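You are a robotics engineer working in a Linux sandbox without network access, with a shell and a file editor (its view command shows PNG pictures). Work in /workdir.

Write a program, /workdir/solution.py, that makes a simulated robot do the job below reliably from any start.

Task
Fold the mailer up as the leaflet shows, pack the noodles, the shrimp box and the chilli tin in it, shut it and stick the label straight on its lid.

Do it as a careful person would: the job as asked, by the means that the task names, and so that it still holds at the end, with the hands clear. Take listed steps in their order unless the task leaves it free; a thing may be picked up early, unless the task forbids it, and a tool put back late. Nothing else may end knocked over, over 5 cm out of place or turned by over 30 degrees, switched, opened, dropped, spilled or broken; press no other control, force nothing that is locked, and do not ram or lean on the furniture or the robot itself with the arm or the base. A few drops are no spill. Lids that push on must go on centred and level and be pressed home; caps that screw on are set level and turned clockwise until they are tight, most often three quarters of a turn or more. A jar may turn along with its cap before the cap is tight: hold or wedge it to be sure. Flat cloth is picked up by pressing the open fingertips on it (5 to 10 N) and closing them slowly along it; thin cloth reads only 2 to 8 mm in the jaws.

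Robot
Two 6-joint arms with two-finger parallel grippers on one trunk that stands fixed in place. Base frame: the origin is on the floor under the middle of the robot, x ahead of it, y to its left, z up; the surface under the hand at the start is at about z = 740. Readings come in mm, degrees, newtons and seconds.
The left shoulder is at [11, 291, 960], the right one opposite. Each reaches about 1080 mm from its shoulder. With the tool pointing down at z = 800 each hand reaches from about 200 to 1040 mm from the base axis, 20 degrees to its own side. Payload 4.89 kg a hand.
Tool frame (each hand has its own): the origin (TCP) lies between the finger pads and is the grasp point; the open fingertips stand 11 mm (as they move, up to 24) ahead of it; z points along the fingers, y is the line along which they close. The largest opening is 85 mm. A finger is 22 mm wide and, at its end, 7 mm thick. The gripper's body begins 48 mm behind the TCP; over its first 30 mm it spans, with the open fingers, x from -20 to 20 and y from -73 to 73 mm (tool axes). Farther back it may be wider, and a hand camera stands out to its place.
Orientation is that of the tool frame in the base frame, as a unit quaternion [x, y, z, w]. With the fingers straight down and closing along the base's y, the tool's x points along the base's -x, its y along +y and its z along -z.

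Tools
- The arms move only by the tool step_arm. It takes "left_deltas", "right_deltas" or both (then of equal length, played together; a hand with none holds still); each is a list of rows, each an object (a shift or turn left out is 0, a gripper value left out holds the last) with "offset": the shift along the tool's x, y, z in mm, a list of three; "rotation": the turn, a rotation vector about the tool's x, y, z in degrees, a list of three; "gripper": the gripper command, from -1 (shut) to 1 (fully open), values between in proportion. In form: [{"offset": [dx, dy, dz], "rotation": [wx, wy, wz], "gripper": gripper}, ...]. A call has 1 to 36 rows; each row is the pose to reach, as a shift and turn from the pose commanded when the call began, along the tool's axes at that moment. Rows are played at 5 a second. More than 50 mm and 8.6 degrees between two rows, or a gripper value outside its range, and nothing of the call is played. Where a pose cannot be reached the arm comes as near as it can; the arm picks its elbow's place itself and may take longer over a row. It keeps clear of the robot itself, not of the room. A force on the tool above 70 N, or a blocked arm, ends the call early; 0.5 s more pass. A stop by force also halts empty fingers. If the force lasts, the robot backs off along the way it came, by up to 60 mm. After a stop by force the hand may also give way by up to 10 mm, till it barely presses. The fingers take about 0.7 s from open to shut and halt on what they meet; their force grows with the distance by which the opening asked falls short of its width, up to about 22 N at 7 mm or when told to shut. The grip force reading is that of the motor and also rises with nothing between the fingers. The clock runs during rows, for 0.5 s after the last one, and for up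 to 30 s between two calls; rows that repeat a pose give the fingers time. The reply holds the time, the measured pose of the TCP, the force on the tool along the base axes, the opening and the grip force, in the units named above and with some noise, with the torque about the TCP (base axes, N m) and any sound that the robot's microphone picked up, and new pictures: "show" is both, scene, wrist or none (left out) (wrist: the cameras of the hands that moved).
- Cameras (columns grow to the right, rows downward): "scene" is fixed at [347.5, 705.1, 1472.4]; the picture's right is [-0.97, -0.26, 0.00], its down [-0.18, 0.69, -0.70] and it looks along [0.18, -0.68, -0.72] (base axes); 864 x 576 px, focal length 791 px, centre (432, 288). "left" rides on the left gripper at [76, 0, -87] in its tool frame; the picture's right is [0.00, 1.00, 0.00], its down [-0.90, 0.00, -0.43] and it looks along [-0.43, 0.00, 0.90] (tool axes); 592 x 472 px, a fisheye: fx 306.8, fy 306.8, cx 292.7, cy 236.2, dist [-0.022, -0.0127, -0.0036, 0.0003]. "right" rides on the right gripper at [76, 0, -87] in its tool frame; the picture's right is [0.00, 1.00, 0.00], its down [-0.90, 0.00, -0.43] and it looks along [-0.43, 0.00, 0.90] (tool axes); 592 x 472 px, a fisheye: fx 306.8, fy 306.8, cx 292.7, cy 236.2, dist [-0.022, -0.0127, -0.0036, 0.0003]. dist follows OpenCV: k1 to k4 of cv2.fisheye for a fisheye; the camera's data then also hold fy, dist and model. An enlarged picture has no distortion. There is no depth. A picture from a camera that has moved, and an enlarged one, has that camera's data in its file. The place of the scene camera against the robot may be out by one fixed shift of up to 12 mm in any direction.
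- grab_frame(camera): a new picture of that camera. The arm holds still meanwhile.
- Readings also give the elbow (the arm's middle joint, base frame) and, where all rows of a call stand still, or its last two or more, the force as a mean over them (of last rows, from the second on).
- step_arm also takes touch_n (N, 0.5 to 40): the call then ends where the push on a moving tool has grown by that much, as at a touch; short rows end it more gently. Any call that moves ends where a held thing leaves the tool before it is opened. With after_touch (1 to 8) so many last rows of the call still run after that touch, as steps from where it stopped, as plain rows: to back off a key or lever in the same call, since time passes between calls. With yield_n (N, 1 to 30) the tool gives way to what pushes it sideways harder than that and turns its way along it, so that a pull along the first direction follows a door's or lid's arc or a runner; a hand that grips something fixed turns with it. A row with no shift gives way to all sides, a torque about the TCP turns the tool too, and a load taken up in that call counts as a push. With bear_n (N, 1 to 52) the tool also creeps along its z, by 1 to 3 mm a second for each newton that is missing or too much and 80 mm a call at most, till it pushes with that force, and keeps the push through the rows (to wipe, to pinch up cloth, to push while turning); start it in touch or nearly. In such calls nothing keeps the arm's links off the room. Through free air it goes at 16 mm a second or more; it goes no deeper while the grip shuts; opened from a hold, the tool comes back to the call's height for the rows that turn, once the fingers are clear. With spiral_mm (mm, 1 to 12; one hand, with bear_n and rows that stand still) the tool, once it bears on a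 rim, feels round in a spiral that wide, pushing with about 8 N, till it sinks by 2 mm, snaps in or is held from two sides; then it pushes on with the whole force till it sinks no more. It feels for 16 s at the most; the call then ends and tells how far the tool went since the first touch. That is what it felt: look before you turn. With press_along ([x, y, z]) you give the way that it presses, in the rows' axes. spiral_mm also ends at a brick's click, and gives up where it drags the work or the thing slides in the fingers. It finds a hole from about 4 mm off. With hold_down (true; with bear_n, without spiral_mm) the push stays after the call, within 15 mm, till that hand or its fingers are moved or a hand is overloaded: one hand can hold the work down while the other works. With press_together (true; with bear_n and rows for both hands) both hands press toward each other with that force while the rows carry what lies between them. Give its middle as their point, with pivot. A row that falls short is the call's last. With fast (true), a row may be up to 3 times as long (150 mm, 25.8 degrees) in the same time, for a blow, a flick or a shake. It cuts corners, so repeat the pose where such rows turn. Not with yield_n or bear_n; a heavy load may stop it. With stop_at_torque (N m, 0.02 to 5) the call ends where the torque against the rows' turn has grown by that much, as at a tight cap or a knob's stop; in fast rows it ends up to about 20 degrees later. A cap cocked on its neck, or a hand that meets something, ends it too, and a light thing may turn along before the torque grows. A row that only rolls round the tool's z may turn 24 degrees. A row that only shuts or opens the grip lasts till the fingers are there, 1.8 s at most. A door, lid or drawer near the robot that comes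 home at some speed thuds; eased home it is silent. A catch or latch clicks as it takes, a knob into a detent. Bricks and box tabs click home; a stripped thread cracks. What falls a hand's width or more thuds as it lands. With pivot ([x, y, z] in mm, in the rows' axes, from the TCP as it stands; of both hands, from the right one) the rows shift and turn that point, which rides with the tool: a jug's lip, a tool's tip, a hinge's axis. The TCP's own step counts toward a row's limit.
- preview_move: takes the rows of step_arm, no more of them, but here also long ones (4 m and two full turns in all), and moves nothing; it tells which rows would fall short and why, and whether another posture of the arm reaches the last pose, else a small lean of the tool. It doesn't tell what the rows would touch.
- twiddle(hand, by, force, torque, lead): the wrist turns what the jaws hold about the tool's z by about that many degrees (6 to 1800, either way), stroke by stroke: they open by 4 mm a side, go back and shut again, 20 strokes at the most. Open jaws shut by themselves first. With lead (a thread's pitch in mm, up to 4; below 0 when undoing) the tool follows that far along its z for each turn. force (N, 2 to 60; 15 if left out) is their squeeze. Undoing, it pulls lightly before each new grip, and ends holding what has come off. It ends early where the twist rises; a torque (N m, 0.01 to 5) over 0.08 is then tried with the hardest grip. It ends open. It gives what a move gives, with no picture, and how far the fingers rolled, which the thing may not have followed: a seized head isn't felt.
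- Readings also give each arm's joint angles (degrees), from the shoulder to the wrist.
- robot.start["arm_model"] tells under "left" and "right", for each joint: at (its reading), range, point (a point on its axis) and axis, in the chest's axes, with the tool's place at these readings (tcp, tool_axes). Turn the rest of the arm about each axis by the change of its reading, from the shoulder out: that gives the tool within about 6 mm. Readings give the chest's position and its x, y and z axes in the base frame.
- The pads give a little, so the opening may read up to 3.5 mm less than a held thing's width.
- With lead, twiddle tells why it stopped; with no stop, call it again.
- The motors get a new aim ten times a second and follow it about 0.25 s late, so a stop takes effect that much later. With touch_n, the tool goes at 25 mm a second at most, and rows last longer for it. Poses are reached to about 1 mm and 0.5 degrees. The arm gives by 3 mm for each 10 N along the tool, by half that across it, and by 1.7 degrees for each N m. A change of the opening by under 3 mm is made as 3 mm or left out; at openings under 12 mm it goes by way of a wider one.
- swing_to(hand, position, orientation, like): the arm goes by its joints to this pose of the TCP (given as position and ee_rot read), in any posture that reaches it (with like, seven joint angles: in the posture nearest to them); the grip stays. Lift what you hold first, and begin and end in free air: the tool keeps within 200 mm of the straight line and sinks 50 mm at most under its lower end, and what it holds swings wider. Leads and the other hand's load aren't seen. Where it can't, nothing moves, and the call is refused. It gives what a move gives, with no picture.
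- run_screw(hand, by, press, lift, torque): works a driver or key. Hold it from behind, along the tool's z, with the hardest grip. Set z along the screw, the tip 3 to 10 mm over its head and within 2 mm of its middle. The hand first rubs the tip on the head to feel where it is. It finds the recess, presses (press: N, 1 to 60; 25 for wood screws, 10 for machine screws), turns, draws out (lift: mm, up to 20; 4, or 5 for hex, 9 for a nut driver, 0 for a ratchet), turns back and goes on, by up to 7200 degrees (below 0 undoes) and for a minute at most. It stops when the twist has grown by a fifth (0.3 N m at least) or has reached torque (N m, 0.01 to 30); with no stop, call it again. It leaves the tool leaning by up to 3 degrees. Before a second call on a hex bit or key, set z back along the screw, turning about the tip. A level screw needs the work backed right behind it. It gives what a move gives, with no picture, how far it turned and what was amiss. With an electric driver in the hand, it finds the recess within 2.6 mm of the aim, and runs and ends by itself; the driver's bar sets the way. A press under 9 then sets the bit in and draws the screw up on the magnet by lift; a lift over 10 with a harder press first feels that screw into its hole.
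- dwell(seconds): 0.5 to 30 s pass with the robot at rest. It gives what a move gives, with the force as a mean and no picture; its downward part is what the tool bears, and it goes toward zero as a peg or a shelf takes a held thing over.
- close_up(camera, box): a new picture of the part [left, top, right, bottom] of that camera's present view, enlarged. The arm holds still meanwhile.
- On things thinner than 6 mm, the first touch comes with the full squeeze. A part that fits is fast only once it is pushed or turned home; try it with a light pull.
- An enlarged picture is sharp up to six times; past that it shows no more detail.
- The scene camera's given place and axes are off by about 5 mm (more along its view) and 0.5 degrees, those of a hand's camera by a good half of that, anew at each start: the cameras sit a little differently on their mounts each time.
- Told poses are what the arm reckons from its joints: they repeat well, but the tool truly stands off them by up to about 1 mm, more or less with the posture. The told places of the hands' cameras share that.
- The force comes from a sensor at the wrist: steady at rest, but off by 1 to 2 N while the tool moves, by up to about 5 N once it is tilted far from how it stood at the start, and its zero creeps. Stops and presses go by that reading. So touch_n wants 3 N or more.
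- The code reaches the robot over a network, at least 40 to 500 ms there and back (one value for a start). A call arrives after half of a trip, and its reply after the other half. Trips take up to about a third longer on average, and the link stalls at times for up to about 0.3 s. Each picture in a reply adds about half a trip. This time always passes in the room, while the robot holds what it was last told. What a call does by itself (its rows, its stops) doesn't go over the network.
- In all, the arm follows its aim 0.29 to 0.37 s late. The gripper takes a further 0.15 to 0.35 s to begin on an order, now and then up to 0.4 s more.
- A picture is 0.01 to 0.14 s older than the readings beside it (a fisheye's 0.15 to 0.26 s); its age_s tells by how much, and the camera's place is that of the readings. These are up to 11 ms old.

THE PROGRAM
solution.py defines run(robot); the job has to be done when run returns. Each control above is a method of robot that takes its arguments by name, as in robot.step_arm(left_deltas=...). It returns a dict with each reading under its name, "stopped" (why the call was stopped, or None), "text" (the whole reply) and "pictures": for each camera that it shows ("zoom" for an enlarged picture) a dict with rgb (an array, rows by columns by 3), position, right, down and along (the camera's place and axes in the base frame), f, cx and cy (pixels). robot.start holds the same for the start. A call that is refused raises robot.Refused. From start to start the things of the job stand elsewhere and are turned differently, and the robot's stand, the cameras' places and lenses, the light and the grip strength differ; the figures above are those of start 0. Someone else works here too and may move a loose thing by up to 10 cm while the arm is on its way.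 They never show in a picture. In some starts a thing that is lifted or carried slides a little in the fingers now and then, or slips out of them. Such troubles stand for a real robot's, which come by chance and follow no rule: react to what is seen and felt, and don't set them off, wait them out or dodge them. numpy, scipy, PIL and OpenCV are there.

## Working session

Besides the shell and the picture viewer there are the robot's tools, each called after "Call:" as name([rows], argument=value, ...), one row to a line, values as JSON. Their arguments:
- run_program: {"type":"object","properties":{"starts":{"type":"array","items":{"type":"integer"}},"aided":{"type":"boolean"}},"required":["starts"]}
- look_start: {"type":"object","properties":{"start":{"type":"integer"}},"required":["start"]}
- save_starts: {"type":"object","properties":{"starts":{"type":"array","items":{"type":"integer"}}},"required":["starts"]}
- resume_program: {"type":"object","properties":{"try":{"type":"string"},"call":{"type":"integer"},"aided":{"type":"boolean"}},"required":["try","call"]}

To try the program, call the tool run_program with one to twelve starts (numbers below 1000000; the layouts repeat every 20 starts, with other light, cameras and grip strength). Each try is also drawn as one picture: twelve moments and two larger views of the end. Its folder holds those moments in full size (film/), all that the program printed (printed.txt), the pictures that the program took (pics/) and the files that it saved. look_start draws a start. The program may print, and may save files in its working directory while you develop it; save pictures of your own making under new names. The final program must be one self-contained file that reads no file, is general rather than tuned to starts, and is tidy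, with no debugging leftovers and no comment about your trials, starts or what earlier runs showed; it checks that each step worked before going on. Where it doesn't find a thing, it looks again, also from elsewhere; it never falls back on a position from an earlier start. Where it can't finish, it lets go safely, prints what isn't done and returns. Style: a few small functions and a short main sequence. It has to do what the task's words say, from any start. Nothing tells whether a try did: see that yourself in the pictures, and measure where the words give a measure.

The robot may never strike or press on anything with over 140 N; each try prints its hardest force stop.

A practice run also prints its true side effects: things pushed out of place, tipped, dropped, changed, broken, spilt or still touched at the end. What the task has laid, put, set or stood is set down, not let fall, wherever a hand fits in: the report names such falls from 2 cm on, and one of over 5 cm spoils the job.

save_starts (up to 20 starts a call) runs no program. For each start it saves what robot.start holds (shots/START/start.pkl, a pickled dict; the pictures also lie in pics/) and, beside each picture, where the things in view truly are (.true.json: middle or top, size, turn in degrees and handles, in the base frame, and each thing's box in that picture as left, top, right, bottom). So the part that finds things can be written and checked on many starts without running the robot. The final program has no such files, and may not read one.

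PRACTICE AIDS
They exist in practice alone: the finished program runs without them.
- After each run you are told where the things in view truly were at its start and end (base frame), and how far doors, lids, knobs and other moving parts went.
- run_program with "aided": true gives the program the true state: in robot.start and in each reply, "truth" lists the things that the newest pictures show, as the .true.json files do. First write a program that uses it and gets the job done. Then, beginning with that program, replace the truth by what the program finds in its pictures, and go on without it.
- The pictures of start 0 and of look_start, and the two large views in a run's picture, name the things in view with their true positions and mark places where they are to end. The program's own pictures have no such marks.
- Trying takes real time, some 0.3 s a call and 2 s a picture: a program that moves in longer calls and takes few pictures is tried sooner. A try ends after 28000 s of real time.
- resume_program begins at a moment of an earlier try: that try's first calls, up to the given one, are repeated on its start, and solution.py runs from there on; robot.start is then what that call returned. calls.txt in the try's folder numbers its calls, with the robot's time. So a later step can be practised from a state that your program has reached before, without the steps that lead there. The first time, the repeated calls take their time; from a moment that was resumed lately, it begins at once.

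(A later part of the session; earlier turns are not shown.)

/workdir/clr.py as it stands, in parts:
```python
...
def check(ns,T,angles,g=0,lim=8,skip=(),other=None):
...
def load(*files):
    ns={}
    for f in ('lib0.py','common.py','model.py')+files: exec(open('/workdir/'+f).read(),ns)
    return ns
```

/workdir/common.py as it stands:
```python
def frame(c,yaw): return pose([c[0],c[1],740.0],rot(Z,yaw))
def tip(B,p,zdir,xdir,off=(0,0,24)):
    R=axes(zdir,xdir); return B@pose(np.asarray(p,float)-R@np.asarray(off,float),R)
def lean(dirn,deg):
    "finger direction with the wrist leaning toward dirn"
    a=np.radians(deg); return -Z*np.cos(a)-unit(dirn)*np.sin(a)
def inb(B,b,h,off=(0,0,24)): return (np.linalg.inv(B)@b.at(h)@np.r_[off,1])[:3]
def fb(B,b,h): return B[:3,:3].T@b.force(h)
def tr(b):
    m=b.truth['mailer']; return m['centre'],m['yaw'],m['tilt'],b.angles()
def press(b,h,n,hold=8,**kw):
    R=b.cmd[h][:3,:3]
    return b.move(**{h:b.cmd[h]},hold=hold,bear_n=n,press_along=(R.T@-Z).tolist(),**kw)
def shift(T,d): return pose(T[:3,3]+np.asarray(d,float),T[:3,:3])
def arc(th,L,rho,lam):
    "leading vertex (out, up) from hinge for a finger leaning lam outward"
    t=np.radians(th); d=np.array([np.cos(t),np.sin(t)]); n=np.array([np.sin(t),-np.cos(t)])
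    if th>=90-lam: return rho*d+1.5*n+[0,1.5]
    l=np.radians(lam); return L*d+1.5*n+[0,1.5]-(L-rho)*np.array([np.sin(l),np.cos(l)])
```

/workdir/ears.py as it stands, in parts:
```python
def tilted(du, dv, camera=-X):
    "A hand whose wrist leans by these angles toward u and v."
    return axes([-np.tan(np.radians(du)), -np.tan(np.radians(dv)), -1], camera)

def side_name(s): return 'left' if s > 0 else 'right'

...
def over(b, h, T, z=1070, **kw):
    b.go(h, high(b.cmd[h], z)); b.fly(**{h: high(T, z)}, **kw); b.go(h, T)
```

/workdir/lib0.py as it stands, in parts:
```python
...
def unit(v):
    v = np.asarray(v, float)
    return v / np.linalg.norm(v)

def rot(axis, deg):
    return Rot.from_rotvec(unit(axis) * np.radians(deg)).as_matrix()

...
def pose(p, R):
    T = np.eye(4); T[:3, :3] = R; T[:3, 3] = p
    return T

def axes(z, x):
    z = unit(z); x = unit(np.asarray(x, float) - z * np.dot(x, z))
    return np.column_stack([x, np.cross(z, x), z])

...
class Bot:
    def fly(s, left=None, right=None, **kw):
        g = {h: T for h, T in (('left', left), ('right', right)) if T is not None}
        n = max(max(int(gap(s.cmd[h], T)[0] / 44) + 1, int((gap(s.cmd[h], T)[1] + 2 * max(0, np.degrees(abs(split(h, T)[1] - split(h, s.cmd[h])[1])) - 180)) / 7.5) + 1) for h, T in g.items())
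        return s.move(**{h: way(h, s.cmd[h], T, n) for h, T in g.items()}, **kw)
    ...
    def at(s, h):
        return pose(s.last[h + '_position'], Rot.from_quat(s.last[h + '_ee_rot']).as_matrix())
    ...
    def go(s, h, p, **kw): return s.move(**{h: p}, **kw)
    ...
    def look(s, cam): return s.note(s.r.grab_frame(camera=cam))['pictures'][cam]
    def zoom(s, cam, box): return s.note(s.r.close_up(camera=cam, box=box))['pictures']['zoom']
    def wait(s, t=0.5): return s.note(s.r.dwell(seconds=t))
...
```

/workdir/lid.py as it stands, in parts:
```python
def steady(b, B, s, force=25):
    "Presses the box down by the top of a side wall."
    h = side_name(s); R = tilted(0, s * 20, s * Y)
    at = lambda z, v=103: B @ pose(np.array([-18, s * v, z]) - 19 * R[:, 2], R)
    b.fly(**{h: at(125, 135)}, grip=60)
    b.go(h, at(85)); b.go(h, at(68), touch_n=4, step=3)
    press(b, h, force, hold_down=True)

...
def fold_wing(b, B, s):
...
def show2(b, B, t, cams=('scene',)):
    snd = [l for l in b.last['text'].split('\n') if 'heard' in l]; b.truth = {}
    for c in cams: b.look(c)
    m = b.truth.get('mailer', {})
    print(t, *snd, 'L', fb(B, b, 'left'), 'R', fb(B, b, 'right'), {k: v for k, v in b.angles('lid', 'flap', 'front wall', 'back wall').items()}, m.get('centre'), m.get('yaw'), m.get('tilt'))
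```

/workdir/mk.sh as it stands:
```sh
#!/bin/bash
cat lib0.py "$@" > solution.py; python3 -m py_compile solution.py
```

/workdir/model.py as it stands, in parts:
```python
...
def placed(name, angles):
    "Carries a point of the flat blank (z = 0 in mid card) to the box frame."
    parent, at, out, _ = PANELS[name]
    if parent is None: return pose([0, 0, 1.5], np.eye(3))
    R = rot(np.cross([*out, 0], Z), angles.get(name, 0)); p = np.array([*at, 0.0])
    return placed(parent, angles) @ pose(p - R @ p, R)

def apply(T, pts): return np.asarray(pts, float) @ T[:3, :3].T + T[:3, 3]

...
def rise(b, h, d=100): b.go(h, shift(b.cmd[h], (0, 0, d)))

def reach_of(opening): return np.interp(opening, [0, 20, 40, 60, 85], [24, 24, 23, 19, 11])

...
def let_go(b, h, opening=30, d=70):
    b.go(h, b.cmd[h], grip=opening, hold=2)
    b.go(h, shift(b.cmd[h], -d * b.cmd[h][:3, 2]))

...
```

```bash
cd /workdir
cat >> lid.py <<'E'

def finger_on(R, p, n, front=True, opening=85):
    "Pose in which the tip of the hand's front or rear finger touches a plane, of normal n, at p."
    k = np.sign(R[0, 1]) * (-1 if front else 1); z = reach_of(opening)
    corners = np.array([[x * a, k * y, w] for x, y, w in ((11, -3.25, 0), (11, 3.25, 0), (7, 9.25, -6)) for a in (-1, 1)]) @ R.T
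    return pose(p - (corners @ n).min() * n - R @ [0, k * (opening / 2 + 3.25), z], R)

def flap_pose(s, alpha, phi, lean, clear=0.0, d=50):
    P = placed('tuck flap', {'back wall': 90, 'lid': 90 - alpha, 'tuck flap': phi})
    return finger_on(tilted(-lean, 8 * s, s * Y), apply(P, [254.5 + d, s * 25, -1.5 - clear]), -P[:3, 2])

def lid_pose(s, alpha, a, lean, clear=0.0):
    P = placed('lid', {'back wall': 90, 'lid': 90 - alpha})
    return finger_on(tilted(-lean, 8 * s, s * Y), apply(P, [134.5 + a, s * 25, -1.5 - clear]), -P[:3, 2], front=False)

def shut(b, B, s):
    h = side_name(s); at = lambda *a, **k: B @ flap_pose(s, *a, **k)
    S = at(90, 0, 0, 12)
    over(b, h, S, z=1060, grip=85); show2(b, B, 'behind')
    for al in ((85, 80, 75, 70), (65, 60, 55), (45, 35, 25, 15, 8, 2)):
        b.go(h, [at(a, 0, np.interp(a, [0, 90], [30, 0])) for a in al]); show2(b, B, al[-1])
    for path in (((2, 20, 33), (3, 40, 35)), ((6, 60, 35), (12, 75, 35)), ((20, 88, 30), (28, 98, 25)), ((34, 106, 22), (34, 114, 20)), ((30, 111, 15), (26.5, 107, 11))):
        b.go(h, [at(*p) for p in path], step=6); show2(b, B, path[-1])
    L = lambda *a: B @ lid_pose(s, *a)
    for path in (((20, 50, 11), (12, 70, 11)), ((6, 90, 11), (2, 100, 11))):
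        b.go(h, [L(*p) for p in path], step=8); show2(b, B, path[-1])
    press(b, h, 12); show2(b, B, 'pressed')
    rise(b, h, 90); b.wait(2); show2(b, B, 'free', ('scene', h))
E
cat > exp.py <<'E'
def run(robot):
    b=Bot(robot); B=frame((439,-19),-1)
    b.go('left',shift(b.at('left'),(0,60,90)))
    steady(b,B,-1); show2(b,B,'held')
    fold_wing(b,B,1)
    shut(b,B,1)
E
./mk.sh common.py model.py ears.py side.py lid.py exp.py; tail -2 runs/035_start0/calls.txt
python3 - <<'E'
import clr,numpy as np
ns=clr.load('ears.py','side.py','lid.py'); g=ns
A={'back wall':90,'front wall':90,'left outer wall':90,'right outer wall':90,'left wall top':90,'right wall top':90,'left inner wall':90,'right inner wall':90,'left lid wing':92,'right lid wing':92,**{f'{a} {b} ear':90 for a in ('left','right') for b in ('front','back')}}
R=g['tilted'](0,-20,-g['Y']); H=g['pose'](np.array([-18,-103,73])-19*R[:,2],R)
for al,ph,le in [(90,0,0),(60,0,10),(30,0,20),(2,0,30),(2,20,33),(3,40,35),(6,60,35),(12,75,35),(20,88,30),(28,98,25),(34,106,22),(34,114,20),(30,111,15),(26.5,107,11)]:
    T=g['flap_pose'](1,al,ph,le); a={**A,'lid':90-al,'tuck flap':ph}
    print(al,ph,T[:3,3],clr.check(ns,T,a,85,6,other=(H,60)),'| holder',clr.check(ns,H,a,60,4,skip=('right outer wall','right wall top','right inner wall')))
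for al,x,le in [(26,37,11),(20,50,11),(12,70,11),(6,90,11),(2,100,11)]:
    T=g['lid_pose'](1,al,x,le); a={**A,'lid':90-al,'tuck flap':90+al*.6}
    print(al,T[:3,3],clr.check(ns,T,a,85,6,other=(H,60)))
E
```

```text
233 420.1 s step_arm
234 420.4 s grab_frame
90 0 [117.8  26.5 255.6] tip/tuck flap:0 | holder tip/right front ear:2
60 0 [ 26.8  26.5 244.8] tip/tuck flap:0 | holder tip/right front ear:2 box/tuck flap:1
30 0 [-44.   26.4 190.2] tip/tuck flap:0 | holder tip/right front ear:2
2 0 [-74.3  26.3 117.3] tip/tuck flap:0 | holder tip/right front ear:2
2 20 [-74.9  26.3 100.9] tip/tuck flap:0 | holder tip/right front ear:2
3 40 [-69.   26.3  88.4] tip/tuck flap:0 | holder tip/right front ear:2
6 60 [-59.3  26.3  84.2] tip/tuck flap:0 | holder tip/right front ear:2
12 75 [-51.3  26.3  92.2] tip/tuck flap:0 | holder tip/right front ear:2
20 88 [-40.2  26.3 103.4] tip/tuck flap:0 | holder tip/right front ear:2
28 98 [-29.4  26.4 114.9] tip/tuck flap:0 | holder tip/right front ear:2
34 106 [-20.   26.4 123. ] tip/tuck flap:0 | holder tip/right front ear:2
34 114 [-12.6  26.4 119.3] tip/tuck flap:0 link/lid:4 link/tuck flap:4 | holder tip/right front ear:2
30 111 [-14.1  26.5 108.5] tip/tuck flap:0 link/lid:1 link/tuck flap:1 | holder tip/right front ear:2
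26.5 107 [-16.5  26.5  99.2] tip/front wall:2 tip/lid:2 tip/tuck flap:0 link/lid:-1 link/tuck flap:-1 | holder tip/right front ear:2
26 [-16.9  26.5  97.1] tip/front wall:0 tip/lid:0 tip/tuck flap:-1 link/lid:-1 link/tuck flap:-1
20 [-31.1  26.5  98. ] tip/lid:0
12 [-53.3  26.5  95.3] tip/lid:0
6 [-74.8  26.5  89.9] tip/lid:0
2 [-85.5  26.5  83.9] tip/lid:0
```

```bash
cd /workdir; sed -i 's/R = tilted(0, s \* 20, s \* Y)$/R = tilted(0, s * 25, s * Y)/' lid.py; ./mk.sh common.py model.py ears.py side.py lid.py exp.py
```

```text
(no output)
```

Call:
resume_program(try="035_start0", call=234, aided=true)

```text
start 0: the program ran to its end; ended at 490 s after 52 calls; force stops 0; side effects: kit box right side is still touched; kit box right roll is still touched; kit noodles was dropped, not set down; noodles was let fall 6 cm into its place; picture: runs/036_start0/film.png
truly, at the start (base frame, mm): mailer middle [443.0, -2.0, 741.0], turned -93.0 degrees; noodles middle [568.0, -365.0, 758.0], turned -83.0 degrees; mailer inside top [447.0, -2.0, 743.0], turned -93.0 degrees; shrimp box middle [480.0, -368.0, 758.0], turned -88.0 degrees; chilli tin middle [393.0, -381.0, 758.0], turned -85.0 degrees; label middle [519.0, 289.0, 815.0], turned -57.0 degrees; mailer left lid wing middle [644.0, 101.0, 741.0], turned to 0.0 degrees (shut 90.0, open 0.0); mailer lid middle [637.0, -14.0, 741.0], turned to -0.0 degrees (shut 90.0, open 0.0); mailer tuck flap middle [730.0, -19.0, 741.0], turned to -0.0 degrees (shut 90.0, open 0.0); mailer left back ear middle [547.0, 115.0, 741.0], turned to 0.0 degrees (shut 90.0, open 0.0); mailer back wall middle [541.0, -8.0, 741.0], turned to -0.0 degrees (shut 90.0, open 0.0); mailer right lid wing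 middle [630.0, -128.0, 741.0], turned to 0.0 degrees (shut 90.0, open 0.0); goods board middle [480.0, -373.0, 745.0], turned -85.0 degrees; mailer right back ear middle [532.0, -130.0, 741.0], turned to 0.0 degrees (shut 90.0, open 0.0); mailer left outer wall middle [451.0, 133.0, 741.0], turned to 0.0 degrees (shut 90.0, open 0.0); mailer left wall top middle [453.0, 172.0, 741.0], turned to 0.0 degrees (shut 90.0, open 0.0)
truly, at the end (base frame, mm): mailer middle [445.0, -18.0, 742.0], turned -93.0 degrees; noodles middle [566.0, -365.0, 758.0], turned -84.0 degrees; shrimp box middle [480.0, -368.0, 758.0], turned -88.0 degrees; chilli tin middle [393.0, -381.0, 758.0], turned -85.0 degrees; label middle [519.0, 289.0, 815.0], turned -57.0 degrees; mailer right wall top middle [440.0, -112.0, 814.0], turned to 91.4 degrees (shut 90.0, open 0.0); mailer right lid wing middle [436.0, -102.0, 825.0], turned to 94.6 degrees (shut 90.0, open 0.0); mailer tuck flap middle [375.0, -15.0, 893.0], turned to 13.4 degrees (shut 90.0, open 0.0); mailer right outer wall middle [440.0, -116.0, 778.0], turned to 90.1 degrees (shut 90.0, open 0.0); mailer lid middle [455.0, -18.0, 848.0], turned to 55.1 degrees (shut 90.0, open 0.0); mailer front wall middle [384.0, -15.0, 778.0], turned to 90.6 degrees (shut 90.0, open 0.0); mailer left lid wing middle [444.0, 67.0, 825.0], turned to 94.9 degrees (shut 90.0, open 0.0); mailer back wall middle [505.0, -21.0, 778.0], turned to 90.9 degrees (shut 90.0, open 0.0); mailer left wall top middle [449.0, 77.0, 814.0], turned to 91.5 degrees (shut 90.0, open 0.0); mailer left front ear middle [416.0, 79.0, 776.0], turned to 89.6 degrees (shut 90.0, open 0.0); mailer left inner wall middle [449.0, 73.0, 778.0], turned to 88.0 degrees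 (shut 90.0, open 0.0)
truly, parts that move: mailer left lid wing turns from 90 (shut) to 0 (open) degrees: 0 at the start, 0 to 172 on the way, 94.9 at the end; mailer lid turns from 90 (shut) to 0 (open) degrees: -0 at the start, -2.5 to 88 on the way, 55.1 at the end; mailer tuck flap turns from 90 (shut) to 0 (open) degrees: -0 at the start, -0 to 37.9 on the way, 13.4 at the end; mailer left back ear turns from 90 (shut) to 0 (open) degrees: 0 at the start, 0 to 0 on the way, 0 at the end; mailer back wall turns from 90 (shut) to 0 (open) degrees: -0 at the start, -0 to 91.1 on the way, 90.9 at the end; mailer right lid wing turns from 90 (shut) to 0 (open) degrees: 0 at the start, 0 to 172 on the way, 94.6 at the end; mailer right back ear turns from 90 (shut) to 0 (open) degrees: 0 at the start, 0 to 90 on the way, 89.6 at the end; mailer left outer wall turns from 90 (shut) to 0 (open) degrees: 0 at the start, 0 to 90.3 on the way, 89.6 at the end
lid wing': 94.6, 'left lid wing': 95.1, 'front wall': 90.6, 'lid': -1.0, 'back wall': 89.9} [440.0, -17.0, 742.0] -91.0 0
behind L [-0.6 -0.  -0.7] R [-3.6 -0.2 24.5] {'tuck flap': 0.6, 'right lid wing': 94.6, 'front wall': 90.6, 'lid': -1.0, 'back wall': 89.9, 'left lid wing': 95.1} [440.0, -17.0, 742.0] -91.0 0
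70 L [ 1.1  0.2 -0.8] R [-3.4 -0.9 24. ] {'right lid wing': 94.6, 'tuck flap': 4.4, 'lid': 17.2, 'front wall': 90.6, 'back wall': 91.1, 'left lid wing': 95.1} [440.0, -17.0, 742.0] -91.0 0
55 L [ 1.1 -0.1 -0.8] R [-3.2 -0.7 23.8] {'right lid wing': 94.6, 'tuck flap': 4.7, 'lid': 32.0, 'front wall': 90.6, 'left lid wing': 95.0, 'back wall': 91.1} [440.0, -17.0, 742.0] -91.0 0
2 L [-0.7 -0.   0.1] R [-3.6 -0.1 24.4] {'tuck flap': 4.3, 'right lid wing': 94.6, 'front wall': 90.6, 'lid': 85.1, 'left lid wing': 95.0} [440.0, -17.0, 741.0] -91.0 0
(3, 40, 35) L [-5.8  0.7  2.7] R [-3.1 -0.2 24.1] {'tuck flap': 31.1, 'right lid wing': 94.6, 'front wall': 91.1, 'lid': 87.6, 'left lid wing': 95.0} [440.0, -17.0, 741.0] -91.0 0
(12, 75, 35) L [-4.9  1.5  1.6] R [-0.9 -0.1 24.1] {'tuck flap': 37.7, 'right lid wing': 94.6, 'front wall': 91.0, 'lid': 87.4, 'left lid wing': 95.0} [444.0, -18.0, 741.0] -93.0 0
(28, 98, 25) L [-1.1  0.5  0.1] R [-0.7 -0.5 23.9] {'right lid wing': 94.6, 'lid': 83.4, 'tuck flap': 19.6, 'front wall': 90.9, 'left lid wing': 95.0} [445.0, -18.0, 741.0] -93.0 0
(34, 114, 20) L [-0.8  0.8 -0.3] R [-0.6 -0.5 23.9] {'right lid wing': 94.6, 'lid': 81.2, 'tuck flap': 18.1, 'left lid wing': 95.0, 'front wall': 90.8} [445.0, -18.0, 741.0] -93.0 0
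(26.5, 107, 11) L [-0.8 -0.2  0.5] R [-0.7 -0.4 24.1] {'lid': 86.6, 'right lid wing': 94.6, 'front wall': 90.7, 'tuck flap': 18.1, 'left lid wing': 95.0} [445.0, -18.0, 741.0] -93.0 0
(12, 70, 11) L [-0.   0.2  0.2] R [-0.7 -0.9 23.8] {'tuck flap': 18.1, 'right lid wing': 94.6, 'front wall': 90.7, 'lid': 84.4, 'left lid wing': 95.0} [445.0, -18.0, 741.0] -93.0 0
(2, 100, 11) L [ 0.3 -0.1  0.8] R [-0.6 -0.7 23.9] {'tuck flap': 17.8, 'right lid wing': 94.6, 'front wall': 90.7, 'lid': 86.2, 'left lid wing': 94.9} [445.0, -18.0, 741.0] -93.0 0
pressed L [ 1.4  2.1 12.5] R [-0.6 -0.7 23.6] {'tuck flap': 13.4, 'right lid wing': 94.6, 'front wall': 90.6, 'lid': 88.0, 'left lid wing': 94.9} [445.0, -18.0, 741.0] -93.0 0
free L [-0.4  0.1 -1.2] R [-0.6 -0.4 24.1] {'right lid wing': 94.6, 'tuck flap': 13.4, 'lid': 55.1, 'front wall': 90.6, 'left lid wing': 94.9, 'back wall': 90.9} [445.0, -18.0, 742.0] -93.0 0
```

```bash
cd /workdir
grep -n "" runs/036_start0/printed.txt | cut -c1-230 | head -12; sed -n 234,264p runs/036_start0/calls.txt | tr '\n' ';'
python3 - <<'E'
import re
s=open('/workdir/lid.py').read()
s=s[:s.index('def shut(')]+'''def flap_grip(s, alpha, phi):
    P = placed('tuck flap', {'back wall': 90, 'lid': 90 - alpha, 'tuck flap': phi})
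    R = axes(-rot(P[:3, 2], s * 15) @ P[:3, 0], s * Y)
    return pose(apply(P, [254.5 + 38, s * 10, 0]) - 24 * R[:, 2], R)

def crease_flap(b, B, s):
    h = side_name(s); at = lambda *a: B @ flap_grip(s, *a)
    G = at(90, 0)
    over(b, h, shift(G, -50 * G[:3, 2]), z=1060, grip=50)
    b.go(h, G, step=25); b.go(h, G, grip=0, hold=3); show2(b, B, 'flap pinched')
    for ph in ((7, 14, 21, 28), (35, 42, 49, 56), (63, 70, 77, 82)):
        b.go(h, [at(90 + min(p / 3, 20), p) for p in ph]); show2(b, B, ph[-1])
    b.go(h, [at(100, 65), at(92, 55)])
    let_go(b, h, 40, 60); show2(b, B, 'creased')

def shut(b, B, s):
    h = side_name(s); at = lambda *a, **k: B @ flap_pose(s, *a, **k)
    S = at(95, 48, 0, 15)
    over(b, h, S, z=1040, grip=85); show2(b, B, 'behind')
    for path in (((92, 52, 0), (86, 65, 3)), ((80, 80, 8), (73, 93, 12)), ((64, 104, 18), (55, 109, 22)), ((45, 112, 22), (35, 114, 20)), ((30, 111, 15), (26.5, 107, 11))):
        b.go(h, [at(*p, d=47) for p in path], step=8); show2(b, B, path[-1])
    L = lambda *a: B @ lid_pose(s, *a)
    for path in (((20, 50, 11), (12, 70, 11)), ((6, 90, 11), (2, 100, 11))):
        b.go(h, [L(*p) for p in path], step=8); show2(b, B, path[-1])
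    press(b, h, 12); show2(b, B, 'pressed')
    rise(b, h, 90); b.wait(2); show2(b, B, 'free', ('scene', h))
'''
open('/workdir/lid.py','w').write(s)
import clr,numpy as np
g=clr.load('ears.py','side.py','lid.py')
print(g['flap_grip'](1,90,0)[:3], g['flap_grip'](1,110,82)[:3],sep='\n')
E
```

```text
1:  stopped: stopped in row 3 (left hand): the held thing left the tool; the commanded pose is now the 
2:held L [-0.6 -0.2 -1.5] R [-3.7 -0.8 24.2] {'right lid wing': 94.6, 'left lid wing': 0.2, 'front wall': 90.6, 'lid': -1.0} [440.0, -17.0, 742.0] -91.0 0
3:behind L [-1.6  0.1 -1. ] R [-3.7  0.2 24.9] {'left lid wing': 0.2, 'right lid wing': 94.6, 'front wall': 90.6, 'lid': -1.0, 'back wall': 90.0} [440.0, -17.0, 742.0] -91.0 0
4:30 L [-0.   1.5 -0.6] R [-3.7 -0.1 24.5] {'left lid wing': 27.1, 'right lid wing': 94.6, 'front wall': 90.6} [439.0, -17.0, 742.0] -91.0 0
5:60 L [-1.5  3.  -0.3] R [-3.5 -1.6 24.6] {'left lid wing': 56.7, 'right lid wing': 94.6, 'front wall': 90.6} [439.0, -17.0, 743.0] -91.0 1
6:90 L [-1.7  2.8 -1.8] R [-4.3 -4.8 25.2] {'left lid wing': 87.0, 'right lid wing': 94.6, 'lid': -1.9, 'front wall': 90.6} [440.0, -17.0, 744.0] -91.0 2
7:in L [-2.   2.1 -0.7] R [-3.7 -1.  25. ] {'left lid wing': 135.1, 'lid': -2.1, 'right lid wing': 94.6, 'tuck flap': 0.6} [440.0, -17.0, 743.0] -91.0 1
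8:pinched L [-0.8  2.5  1.8] R [-3.7 -0.6 24.6] {'left lid wing': 172.0, 'lid': -0.2, 'right lid wing': 94.6, 'tuck flap': 0.6} [440.0, -17.0, 741.0] -91.0 0
9:8.4
10:free L [-2.   0.2 -0.8] R [-3.4 -0.6 24.3] {'right lid wing': 94.6, 'left lid wing': 95.1, 'front wall': 90.6, 'lid': -1.0, 'back wall': 89.9} [440.0, -17.0, 742.0] -91.0 0
11:behind L [-0.6 -0.  -0.7] R [-3.6 -0.2 24.5] {'tuck flap': 0.6, 'right lid wing': 94.6, 'front wall': 90.6, 'lid': -1.0, 'back wall': 89.9, 'left lid wing': 95.1} [440.0, -17.0, 742.0] -91.0 0
12:70 L [ 1.1  0.2 -0.8] R [-3.4 -0.9 24. ] {'right lid wing': 94.6, 'tuck flap': 4.4, 'lid': 17.2, 'front wall': 90.6, 'back wall': 91.1, 'left lid wing': 95.1} [440.0, -17.0, 742.0] -91.0 0
234 420.4 s grab_frame;235 421.9 s step_arm;236 423.9 s step_arm;237 425.2 s step_arm;238 427.2 s step_arm;239 429.9 s step_arm;240 430.2 s grab_frame;241 433.3 s step_arm;242 435.4 s step_arm;243 435.7 s grab_frame;244 437.3 s step_arm;245 437.6 s grab_frame;246 439.2 s step_arm;247 439.5 s grab_frame;248 441.1 s step_arm;249 441.4 s grab_frame;250 443.2 s step_arm;251 443.6 s grab_frame;252 446.2 s step_arm;253 446.5 s grab_frame;254 448.7 s step_arm;255 450.8 s step_arm;256 451.1 s grab_frame;257 453.8 s step_arm;258 456.9 s step_arm;259 459.0 s step_arm;260 459.3 s grab_frame;261 461.1 s step_arm;262 461.4 s grab_frame;263 463.1 s step_arm;264 463.4 s grab_frame;[[ -0.    1.   -0.   61.3]
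 [  1.    0.   -0.3  16.2]
 [ -0.3  -0.   -1.  255.9]]
[[  0.2   0.5   0.9  48.3]
 [  1.    0.   -0.3  16.2]
 [ -0.1   0.9  -0.5 216.2]]
```

```bash
cd /workdir; cat > exp.py <<'E'
def run(robot):
    b=Bot(robot); B=frame((439.7,-17.3),-1)
    crease_flap(b,B,1)
    shut(b,B,1)
E
./mk.sh common.py model.py ears.py side.py lid.py exp.py
```

```text
(no output)
```

Call:
resume_program(try="036_start0", call=256, aided=true)

```text
start 0: the program ran to its end; ended at 506 s after 40 calls; force stops 0; side effects: kit noodles was dropped, not set down; noodles was let fall 6 cm into its place; picture: runs/037_start0/film.png
truly, at the start (base frame, mm): mailer middle [443.0, -2.0, 741.0], turned -93.0 degrees; noodles middle [568.0, -365.0, 758.0], turned -83.0 degrees; mailer inside top [447.0, -2.0, 743.0], turned -93.0 degrees; shrimp box middle [480.0, -368.0, 758.0], turned -88.0 degrees; chilli tin middle [393.0, -381.0, 758.0], turned -85.0 degrees; label middle [519.0, 289.0, 815.0], turned -57.0 degrees; mailer left lid wing middle [644.0, 101.0, 741.0], turned to 0.0 degrees (shut 90.0, open 0.0); mailer lid middle [637.0, -14.0, 741.0], turned to -0.0 degrees (shut 90.0, open 0.0); mailer tuck flap middle [730.0, -19.0, 741.0], turned to -0.0 degrees (shut 90.0, open 0.0); mailer left back ear middle [547.0, 115.0, 741.0], turned to 0.0 degrees (shut 90.0, open 0.0); mailer back wall middle [541.0, -8.0, 741.0], turned to -0.0 degrees (shut 90.0, open 0.0); mailer right lid wing middle [630.0, -128.0, 741.0], turned to 0.0 degrees (shut 90.0, open 0.0); goods board middle [480.0, -373.0, 745.0], turned -85.0 degrees; mailer right back ear middle [532.0, -130.0, 741.0], turned to 0.0 degrees (shut 90.0, open 0.0); mailer left outer wall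 middle [451.0, 133.0, 741.0], turned to 0.0 degrees (shut 90.0, open 0.0); mailer left wall top middle [453.0, 172.0, 741.0], turned to 0.0 degrees (shut 90.0, open 0.0)
truly, at the end (base frame, mm): mailer middle [402.0, -5.0, 741.0], turned -81.0 degrees; noodles middle [566.0, -365.0, 758.0], turned -84.0 degrees; shrimp box middle [480.0, -368.0, 758.0], turned -88.0 degrees; chilli tin middle [393.0, -381.0, 758.0], turned -85.0 degrees; label middle [519.0, 289.0, 815.0], turned -57.0 degrees; mailer right wall top middle [418.0, -99.0, 814.0], turned to 91.3 degrees (shut 90.0, open 0.0); mailer right outer wall middle [418.0, -102.0, 778.0], turned to 89.6 degrees (shut 90.0, open 0.0); mailer tuck flap middle [336.0, -16.0, 877.0], turned to 54.6 degrees (shut 90.0, open 0.0); mailer right lid wing middle [412.0, -89.0, 829.0], turned to 94.5 degrees (shut 90.0, open 0.0); mailer lid middle [414.0, -3.0, 851.0], turned to 51.8 degrees (shut 90.0, open 0.0); mailer left lid wing middle [384.0, 78.0, 829.0], turned to 94.8 degrees (shut 90.0, open 0.0); mailer left wall top middle [387.0, 89.0, 814.0], turned to 91.4 degrees (shut 90.0, open 0.0); mailer front wall middle [342.0, -15.0, 778.0], turned to 90.7 degrees (shut 90.0, open 0.0); mailer back wall middle [462.0, 5.0, 778.0], turned to 91.0 degrees (shut 90.0, open 0.0); mailer left inner wall middle [387.0, 85.0, 778.0], turned to 88.0 degrees (shut 90.0, open 0.0); mailer left outer wall middle [386.0, 92.0, 778.0], turned to 89.6 degrees (shut 90.0, open 0.0)
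truly, parts that move: mailer left lid wing turns from 90 (shut) to 0 (open) degrees: 0 at the start, 0 to 172 on the way, 94.8 at the end; mailer lid turns from 90 (shut) to 0 (open) degrees: -0 at the start, -11.4 to 86.4 on the way, 51.8 at the end; mailer tuck flap turns from 90 (shut) to 0 (open) degrees: -0 at the start, -0 to 108.9 on the way, 54.6 at the end; mailer left back ear turns from 90 (shut) to 0 (open) degrees: 0 at the start, 0 to 0 on the way, 0 at the end; mailer back wall turns from 90 (shut) to 0 (open) degrees: -0 at the start, -0 to 91 on the way, 91 at the end; mailer right lid wing turns from 90 (shut) to 0 (open) degrees: 0 at the start, 0 to 94.8 on the way, 94.5 at the end; mailer right back ear turns from 90 (shut) to 0 (open) degrees: 0 at the start, 0 to 90 on the way, 89.6 at the end; mailer left outer wall turns from 90 (shut) to 0 (open) degrees: 0 at the start, 0 to 89.6 on the way, 89.6 at the end
 90.6, 'left lid wing': 95.1, 'back wall': 87.0} [440.0, -17.0, 742.0] -91.0 0
56 L [-3.1  0.1  4. ] R [-3.1 -0.3 24.4] {'tuck flap': 51.6, 'right lid wing': 94.6, 'lid': -10.3, 'left lid wing': 95.1, 'front wall': 90.6} [441.0, -17.0, 741.0] -91.0 0
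82 L [-3.1  1.2  5. ] R [-3.2 -0.1 23.9] {'tuck flap': 78.6, 'lid': -11.4, 'right lid wing': 94.6, 'left lid wing': 95.1, 'front wall': 90.6} [441.0, -17.0, 741.0] -91.0 0
creased L [-0.9  2.1 -0.4] R [-3.2 -0.6 23.4] {'right lid wing': 94.6, 'tuck flap': 39.4, 'front wall': 90.6, 'lid': 0.4, 'back wall': 89.5} [441.0, -17.0, 742.0] -91.0 0
behind L [-0.2 -0.2 -0.5] R [-2.8 -0.1 24.8] {'tuck flap': 39.4, 'right lid wing': 94.6, 'lid': 0.4, 'front wall': 90.6, 'back wall': 89.5} [441.0, -17.0, 742.0] -91.0 0
(86, 65, 3) L [-0.3  0.3  0.9] R [-2.6 -0.4 24.3] {'tuck flap': 49.3, 'right lid wing': 94.6, 'lid': 8.1, 'left lid wing': 95.1, 'front wall': 90.6} [441.0, -17.0, 741.0] -91.0 0
(73, 93, 12) L [-1.1 -0.2  3.5] R [-2.5 -0.3 24.4] {'tuck flap': 84.2, 'right lid wing': 94.6, 'lid': 20.0, 'left lid wing': 95.1, 'front wall': 90.6} [441.0, -17.0, 741.0] -91.0 0
(55, 109, 22) L [-1.5 -0.4  3.1] R [-2.4 -0.2 24.4] {'right lid wing': 94.6, 'tuck flap': 104.4, 'lid': 36.3, 'left lid wing': 95.0, 'front wall': 90.6} [441.0, -17.0, 741.0] -91.0 0
(35, 114, 20) L [-3.1  0.1  1.4] R [-2.5 -0.2 24.5] {'right lid wing': 94.6, 'lid': 59.5, 'tuck flap': 108.8, 'left lid wing': 95.0, 'front wall': 90.6} [441.0, -17.0, 741.0] -91.0 0
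(26.5, 107, 11) L [-1.3  0.3 -0.2] R [-2.5 -0.5 24.4] {'right lid wing': 94.6, 'lid': 59.0, 'tuck flap': 105.9, 'left lid wing': 95.0, 'front wall': 89.7} [441.0, -17.0, 741.0] -91.0 0
  stopped: stopped in row 5 (right hand): the held thing left the tool; the commanded pose is now the
(12, 70, 11) L [-0.6  0.2  0.8] R [-0.8  0.1  0.8] {'right lid wing': 94.5, 'tuck flap': 71.8, 'lid': 71.8, 'front wall': 89.4, 'left lid wing': 94.9} [429.0, -7.0, 741.0] -85.0 0
(2, 100, 11) L [0.9 0.1 1.8] R [-0.9  0.5  0.4] {'right lid wing': 94.5, 'tuck flap': 60.9, 'lid': 83.0, 'front wall': 89.4, 'left lid wing': 94.8} [402.0, -5.0, 741.0] -81.0 0
pressed L [ 0.7  2.9 10.7] R [-0.8  0.6  0.2] {'right lid wing': 94.5, 'lid': 86.4, 'tuck flap': 51.3, 'front wall': 90.7, 'left lid wing': 94.8} [402.0, -5.0, 741.0] -81.0 0
free L [-0.3  0.4 -1.4] R [-1.   0.8  0.2] {'tuck flap': 54.6, 'right lid wing': 94.5, 'lid': 51.8, 'left lid wing': 94.8, 'front wall': 90.7, 'back wall': 91.0} [402.0, -5.0, 741.0] -81.0 0
```

```bash
cd /workdir; python3 - <<'E'
s=open('/workdir/lid.py').read()
s=s[:s.index('def finger_on(')]+'''CUP = 60

def finger_on(R, p, n, front=True):
    "Pose in which the tip of the hand's front or rear finger touches a plane, of normal n, at p."
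    k = np.sign(R[0, 1]) * (-1 if front else 1)
    corners = np.array([[x * a, k * y, w] for x, y, w in ((11, -3.25, 0), (11, 3.25, 0), (7, 9.25, -6)) for a in (-1, 1)]) @ R.T
    return pose(p - (corners @ n).min() * n - R @ [0, k * (CUP / 2 + 3.25), reach_of(CUP)], R)

def flap_pose(s, alpha, phi, lean, d, clear=0.0):
    P = placed('tuck flap', {'back wall': 90, 'lid': 90 - alpha, 'tuck flap': phi})
    return finger_on(tilted(-lean, 4 * s, s * Y), apply(P, [254.5 + d, s * 25, -1.5 - clear]), -P[:3, 2])

def lid_pose(s, alpha, a, lean, clear=0.0):
    P = placed('lid', {'back wall': 90, 'lid': 90 - alpha})
    return finger_on(tilted(-lean, 4 * s, s * Y), apply(P, [134.5 + a, s * 25, -1.5 - clear]), -P[:3, 2], front=False)

'''+s[s.index('def flap_grip('):s.index('def shut(')]+'''TUCK = ((92, 48, 3, 52), (88, 64, 8, 52), (82, 80, 15, 51), (74, 95, 24, 49), (65, 107, 30, 47), (55, 114, 31, 45), (45, 118, 30, 43), (36, 119, 27, 42), (29, 116, 23, 42), (23, 110, 21, 41))
def shut(b, B, s):
    h = side_name(s); at = lambda *a, **k: B @ flap_pose(s, *a, **k)
    S = at(92, 38, 0, 52, 15)
    over(b, h, S, z=1040, grip=CUP); show2(b, B, 'behind')
    for path in (TUCK[:3], TUCK[3:6], TUCK[6:8], TUCK[8:9], TUCK[9:]):
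        b.go(h, [at(*p) for p in path], step=8); show2(b, B, path[-1])
    L = lambda *a: B @ lid_pose(s, *a)
    for path in (((19, 78, 21),), ((12, 90, 21),), ((6, 100, 21), (2, 104, 21))):
        b.go(h, [L(*p) for p in path], step=8); show2(b, B, path[-1])
    press(b, h, 12); show2(b, B, 'pressed')
    rise(b, h, 90); b.wait(2); show2(b, B, 'free', ('scene', h))
'''
open('/workdir/lid.py','w').write(s)
import clr,numpy as np
g=ns=clr.load('ears.py','side.py','lid.py')
A={'back wall':90,'front wall':90,'left outer wall':90,'right outer wall':90,'left wall top':90,'right wall top':90,'left inner wall':90,'right inner wall':90,'left lid wing':92,'right lid wing':92,**{f'{a} {b} ear':90 for a in ('left','right') for b in ('front','back')}}
R=g['tilted'](0,-25,-g['Y']); H=g['pose'](np.array([-18,-103,73])-19*R[:,2],R)
def tips(T):
    k=np.sign(T[0,1]); return [(g['apply'](T,[0,j*k*30,19])[[0,2]]-[0,74.7]) for j in (-1,1)]
for p in g['TUCK']:
    T=g['flap_pose'](1,*p); a={**A,'lid':90-p[0],'tuck flap':p[1]}
    print(p,*tips(T),clr.check(ns,T,a,60,9,other=(H,60)))
for p in [(19,78,21),(12,90,21),(6,100,21),(2,104,21)]:
    T=g['lid_pose'](1,*p); a={**A,'lid':90-p[0],'tuck flap':90+p[0]*.6}
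    print(p,*tips(T),clr.check(ns,T,a,60,9,other=(H,60)))
E
```

```text
(92, 48, 3, 52) [ 34.5 159.5] [ 94.4 162.6] tip/tuck flap:0
(88, 64, 8, 52) [ 14.4 145.1] [ 73.8 153.4] tip/tuck flap:0
(82, 80, 15, 51) [ -3.1 124.6] [ 54.8 140.1] tip/tuck flap:0
(74, 95, 24, 49) [-15.4 101.3] [ 39.4 125.7] tip/tuck flap:0
(65, 107, 30, 47) [-23.4  81. ] [ 28.5 111. ] tip/tuck flap:0
(55, 114, 31, 45) [-31.   63.3] [20.4 94.2] tip/tuck flap:0
(45, 118, 30, 43) [-37.3  46.6] [14.6 76.6] tip/tuck flap:0
(36, 119, 27, 42) [-42.5  30.9] [10.9 58.1] tip/tuck flap:0
(29, 116, 23, 42) [-47.6  17.8] [ 7.6 41.2] tip/lid:8 tip/tuck flap:0
(23, 110, 21, 41) [-53.    7.4] [ 3.  28.9] tip/front wall:4 tip/lid:2 tip/tuck flap:0
(19, 78, 21) [-70.2   6.6] [-14.1  28.1] tip/front wall:9 tip/lid:0
(12, 90, 21) [-85.   -0.2] [-29.   21.3] tip/lid:0
(6, 100, 21) [-96.8  -8.6] [-40.8  12.9] tip/lid:0
(2, 104, 21) [-101.6  -15.6] [-45.6   5.9] tip/lid:0
```

```bash
cd /workdir; sed -i 's/(45, 118, 30, 43), (36, 119, 27, 42), (29, 116, 23, 42), (23, 110, 21, 41))/(45, 118, 28, 43), (36, 119, 24, 42), (29, 116, 20, 41), (23, 110, 18, 40))/' lid.py; sed -n 256,278p runs/037_start0/calls.txt | tr '\n' ';'
cat > exp.py <<'E'
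def run(robot):
    b=Bot(robot); B=frame((441,-17.3),-1)
    press(b,'right',35,hold_down=True)
    shut(b,B,1)
E
./mk.sh common.py model.py ears.py side.py lid.py exp.py
```

```text
256 451.1 s grab_frame;257 452.9 s step_arm;258 455.3 s step_arm;259 456.3 s step_arm;260 457.6 s step_arm;261 460.1 s step_arm;262 460.4 s grab_frame;263 462.2 s step_arm;264 462.5 s grab_frame;265 464.3 s step_arm;266 464.6 s grab_frame;267 466.5 s step_arm;268 466.8 s grab_frame;269 469.1 s step_arm;270 471.1 s step_arm;271 472.4 s step_arm;272 472.7 s grab_frame;273 473.9 s step_arm;274 476.5 s step_arm;275 477.6 s step_arm;276 477.9 s grab_frame;277 480.6 s step_arm;278 480.8 s grab_frame;
```

Call:
resume_program(try="037_start0", call=272, aided=true)

```text
start 0: the program ran to its end; ended at 511 s after 27 calls; force stops 0; side effects: kit box right side is still touched; kit box right roll is still touched; kit noodles was dropped, not set down; noodles was let fall 6 cm into its place; picture: runs/038_start0/film.png
truly, at the start (base frame, mm): mailer middle [443.0, -2.0, 741.0], turned -93.0 degrees; noodles middle [568.0, -365.0, 758.0], turned -83.0 degrees; mailer inside top [447.0, -2.0, 743.0], turned -93.0 degrees; shrimp box middle [480.0, -368.0, 758.0], turned -88.0 degrees; chilli tin middle [393.0, -381.0, 758.0], turned -85.0 degrees; label middle [519.0, 289.0, 815.0], turned -57.0 degrees; mailer left lid wing middle [644.0, 101.0, 741.0], turned to 0.0 degrees (shut 90.0, open 0.0); mailer lid middle [637.0, -14.0, 741.0], turned to -0.0 degrees (shut 90.0, open 0.0); mailer tuck flap middle [730.0, -19.0, 741.0], turned to -0.0 degrees (shut 90.0, open 0.0); mailer left back ear middle [547.0, 115.0, 741.0], turned to 0.0 degrees (shut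 90.0, open 0.0); mailer back wall middle [541.0, -8.0, 741.0], turned to -0.0 degrees (shut 90.0, open 0.0); mailer right lid wing middle [630.0, -128.0, 741.0], turned to 0.0 degrees (shut 90.0, open 0.0); goods board middle [480.0, -373.0, 745.0], turned -85.0 degrees; mailer right back ear middle [532.0, -130.0, 741.0], turned to 0.0 degrees (shut 90.0, open 0.0); mailer left outer wall middle [451.0, 133.0, 741.0], turned to 0.0 degrees (shut 90.0, open 0.0); mailer left wall top middle [453.0, 172.0, 741.0], turned to 0.0 degrees (shut 90.0, open 0.0)
truly, at the end (base frame, mm): mailer middle [440.0, -17.0, 742.0], turned -91.0 degrees; noodles middle [566.0, -365.0, 758.0], turned -84.0 degrees; shrimp box middle [480.0, -368.0, 758.0], turned -88.0 degrees; chilli tin middle [393.0, -381.0, 758.0], turned -85.0 degrees; label middle [519.0, 289.0, 815.0], turned -57.0 degrees; mailer right wall top middle [440.0, -111.0, 814.0], turned to 91.4 degrees (shut 90.0, open 0.0); mailer right outer wall middle [440.0, -115.0, 778.0], turned to 90.3 degrees (shut 90.0, open 0.0); mailer right lid wing middle [441.0, -102.0, 785.0], turned to 94.6 degrees (shut 90.0, open 0.0); mailer right inner wall middle [440.0, -108.0, 778.0], turned to 88.0 degrees (shut 90.0, open 0.0); mailer lid middle [441.0, -17.0, 812.0], turned to 91.4 degrees (shut 90.0, open 0.0); mailer front wall middle [378.0, -16.0, 778.0], turned to 89.4 degrees (shut 90.0, open 0.0); mailer tuck flap middle [382.0, -16.0, 777.0], turned to 88.2 degrees (shut 90.0, open 0.0); mailer left wall top middle [441.0, 78.0, 814.0], turned to 91.4 degrees (shut 90.0, open 0.0); mailer back wall middle [501.0, -17.0, 778.0], turned to 90.8 degrees (shut 90.0, open 0.0); mailer left front ear middle [407.0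, 79.0, 777.0], turned to 89.6 degrees (shut 90.0, open 0.0); mailer left lid wing middle [443.0, 68.0, 785.0], turned to 95.0 degrees (shut 90.0, open 0.0)
truly, parts that move: mailer left lid wing turns from 90 (shut) to 0 (open) degrees: 0 at the start, 0 to 95.1 on the way, 95 at the end; mailer lid turns from 90 (shut) to 0 (open) degrees: -0 at the start, -11.4 to 91.5 on the way, 91.4 at the end; mailer tuck flap turns from 90 (shut) to 0 (open) degrees: -0 at the start, -0 to 115 on the way, 88.2 at the end; mailer left back ear turns from 90 (shut) to 0 (open) degrees: 0 at the start, 0 to 0 on the way, 0 at the end; mailer back wall turns from 90 (shut) to 0 (open) degrees: -0 at the start, -0 to 91 on the way, 90.8 at the end; mailer right lid wing turns from 90 (shut) to 0 (open) degrees: 0 at the start, 0 to 94.6 on the way, 94.6 at the end; mailer right back ear turns from 90 (shut) to 0 (open) degrees: 0 at the start, 0 to 89.6 on the way, 89.6 at the end; mailer left outer wall turns from 90 (shut) to 0 (open) degrees: 0 at the start, 0 to 0 on the way, 0 at the end
behind L [-0.6 -0.1 -0.6] R [-3.9 -0.3 34.7] {'tuck flap': 39.4, 'right lid wing': 94.6, 'front wall': 90.6, 'lid': 0.4, 'back wall': 89.5} [441.0, -17.0, 742.0] -91.0 0
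(82, 80, 15, 51) L [-0.2  0.1  2.1] R [-3.4 -0.5 34.5] {'tuck flap': 68.1, 'right lid wing': 94.6, 'lid': 11.6, 'left lid wing': 95.1, 'front wall': 90.6, 'back wall': 91.0} [441.0, -17.0, 741.0] -91.0 0
(55, 114, 31, 45) L [-1.4 -0.4  2.3] R [-3.3 -0.5 34.2] {'tuck flap': 104.8, 'right lid wing': 94.6, 'lid': 25.6, 'left lid wing': 95.1, 'front wall': 90.6, 'back wall': 91.0} [441.0, -17.0, 741.0] -91.0 0
(36, 119, 24, 42) L [-4.5  1.8  3.2] R [-3.1 -0.6 33.8] {'tuck flap': 115.0, 'right lid wing': 94.6, 'lid': 45.4, 'left lid wing': 95.0, 'front wall': 90.5} [441.0, -17.0, 741.0] -91.0 0
(29, 116, 20, 41) L [-2.   0.2  1.5] R [-3.1 -0.4 33.9] {'right lid wing': 94.6, 'tuck flap': 112.3, 'lid': 53.2, 'left lid wing': 95.0, 'front wall': 90.5} [441.0, -17.0, 741.0] -91.0 0
(23, 110, 18, 40) L [-1.7  0.5  3.9] R [-2.9 -0.2 33.7] {'right lid wing': 94.6, 'tuck flap': 107.0, 'lid': 61.9, 'left lid wing': 95.0, 'front wall': 90.5} [441.0, -17.0, 741.0] -91.0 0
(19, 78, 21) L [2.5 0.4 1.9] R [-3.4 -0.7 33.1] {'right lid wing': 94.6, 'tuck flap': 104.7, 'lid': 67.2, 'front wall': 89.3, 'left lid wing': 95.0} [440.0, -17.0, 741.0] -91.0 0
(12, 90, 21) L [1.2 0.6 0.9] R [-3.6 -0.5 33. ] {'right lid wing': 94.6, 'tuck flap': 101.3, 'front wall': 89.3, 'lid': 75.1, 'left lid wing': 95.0} [440.0, -17.0, 741.0] -91.0 0
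(2, 104, 21) L [0.5 0.7 0.6] R [-3.3 -0.7 33. ] {'right lid wing': 94.6, 'tuck flap': 93.9, 'front wall': 89.3, 'lid': 85.5, 'left lid wing': 95.0} [440.0, -17.0, 741.0] -91.0 0
pressed L [-2.1  2.3 11.6] R [-3.6 -0.8 33.1] {'front wall': 89.3, 'tuck flap': 88.1, 'right lid wing': 94.6, 'lid': 91.5, 'left lid wing': 95.0} [440.0, -17.0, 741.0] -91.0 0
free L [-0.2  0.7 -0.9] R [-3.3 -1.1 33.9] {'right lid wing': 94.6, 'lid': 91.4, 'front wall': 89.4, 'tuck flap': 88.2, 'back wall': 90.8, 'left lid wing': 95.0} [440.0, -17.0, 742.0] -91.0 0
```

```bash
cd /workdir
cp lid.py lid_038.py; tail -1 runs/038_start0/calls.txt
cat > exp.py <<'E'
def cam_pose(eye,target,up):
    a=unit(np.array(target,float)-eye); d=-unit(up-a*(a@up))
    z=0.9026*a-0.4305*d; x=-0.4305*a-0.9026*d; R=axes(z,x)
    return pose(np.array(eye,float)-R@[76,0,-87],R)
def run(robot):
    b=Bot(robot); B=frame((440,-17.3),-1)
    b.go('right',shift(b.at('right'),(0,0,3)),hold=1); b.go('right',shift(b.cmd['right'],(0,-80,150)))
    L=pose([519,289,815],rot(Z,-57+90))
    for eye,up in (((-60,0,190),-X),((-170,-20,40),Z),((-60,-190,60),Z)):
        try:
            T=cam_pose(apply(L,eye),apply(L,(-30,0,0)),L[:3,:3]@up)
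            print(T[:3])
        except Exception as e: print(e)
    b.fly(left=L@pose([-20,0,130],tilted(-25,0,-X)),grip=85); b.look('left'); b.zoom('left',[170,100,420,350])
    b.fly(left=L@pose([-110,0,20],tilted(-68,0,-X))); b.look('left'); b.zoom('left',[170,150,420,400])
    b.zoom('scene',[300,370,460,530])
    print([t for n,t in b.truth.items() if 'label' in n or 'feed' in n]); show2(b,B,'end')
E
./mk.sh common.py model.py ears.py side.py lid.py exp.py
```

```text
299 510.7 s grab_frame
```

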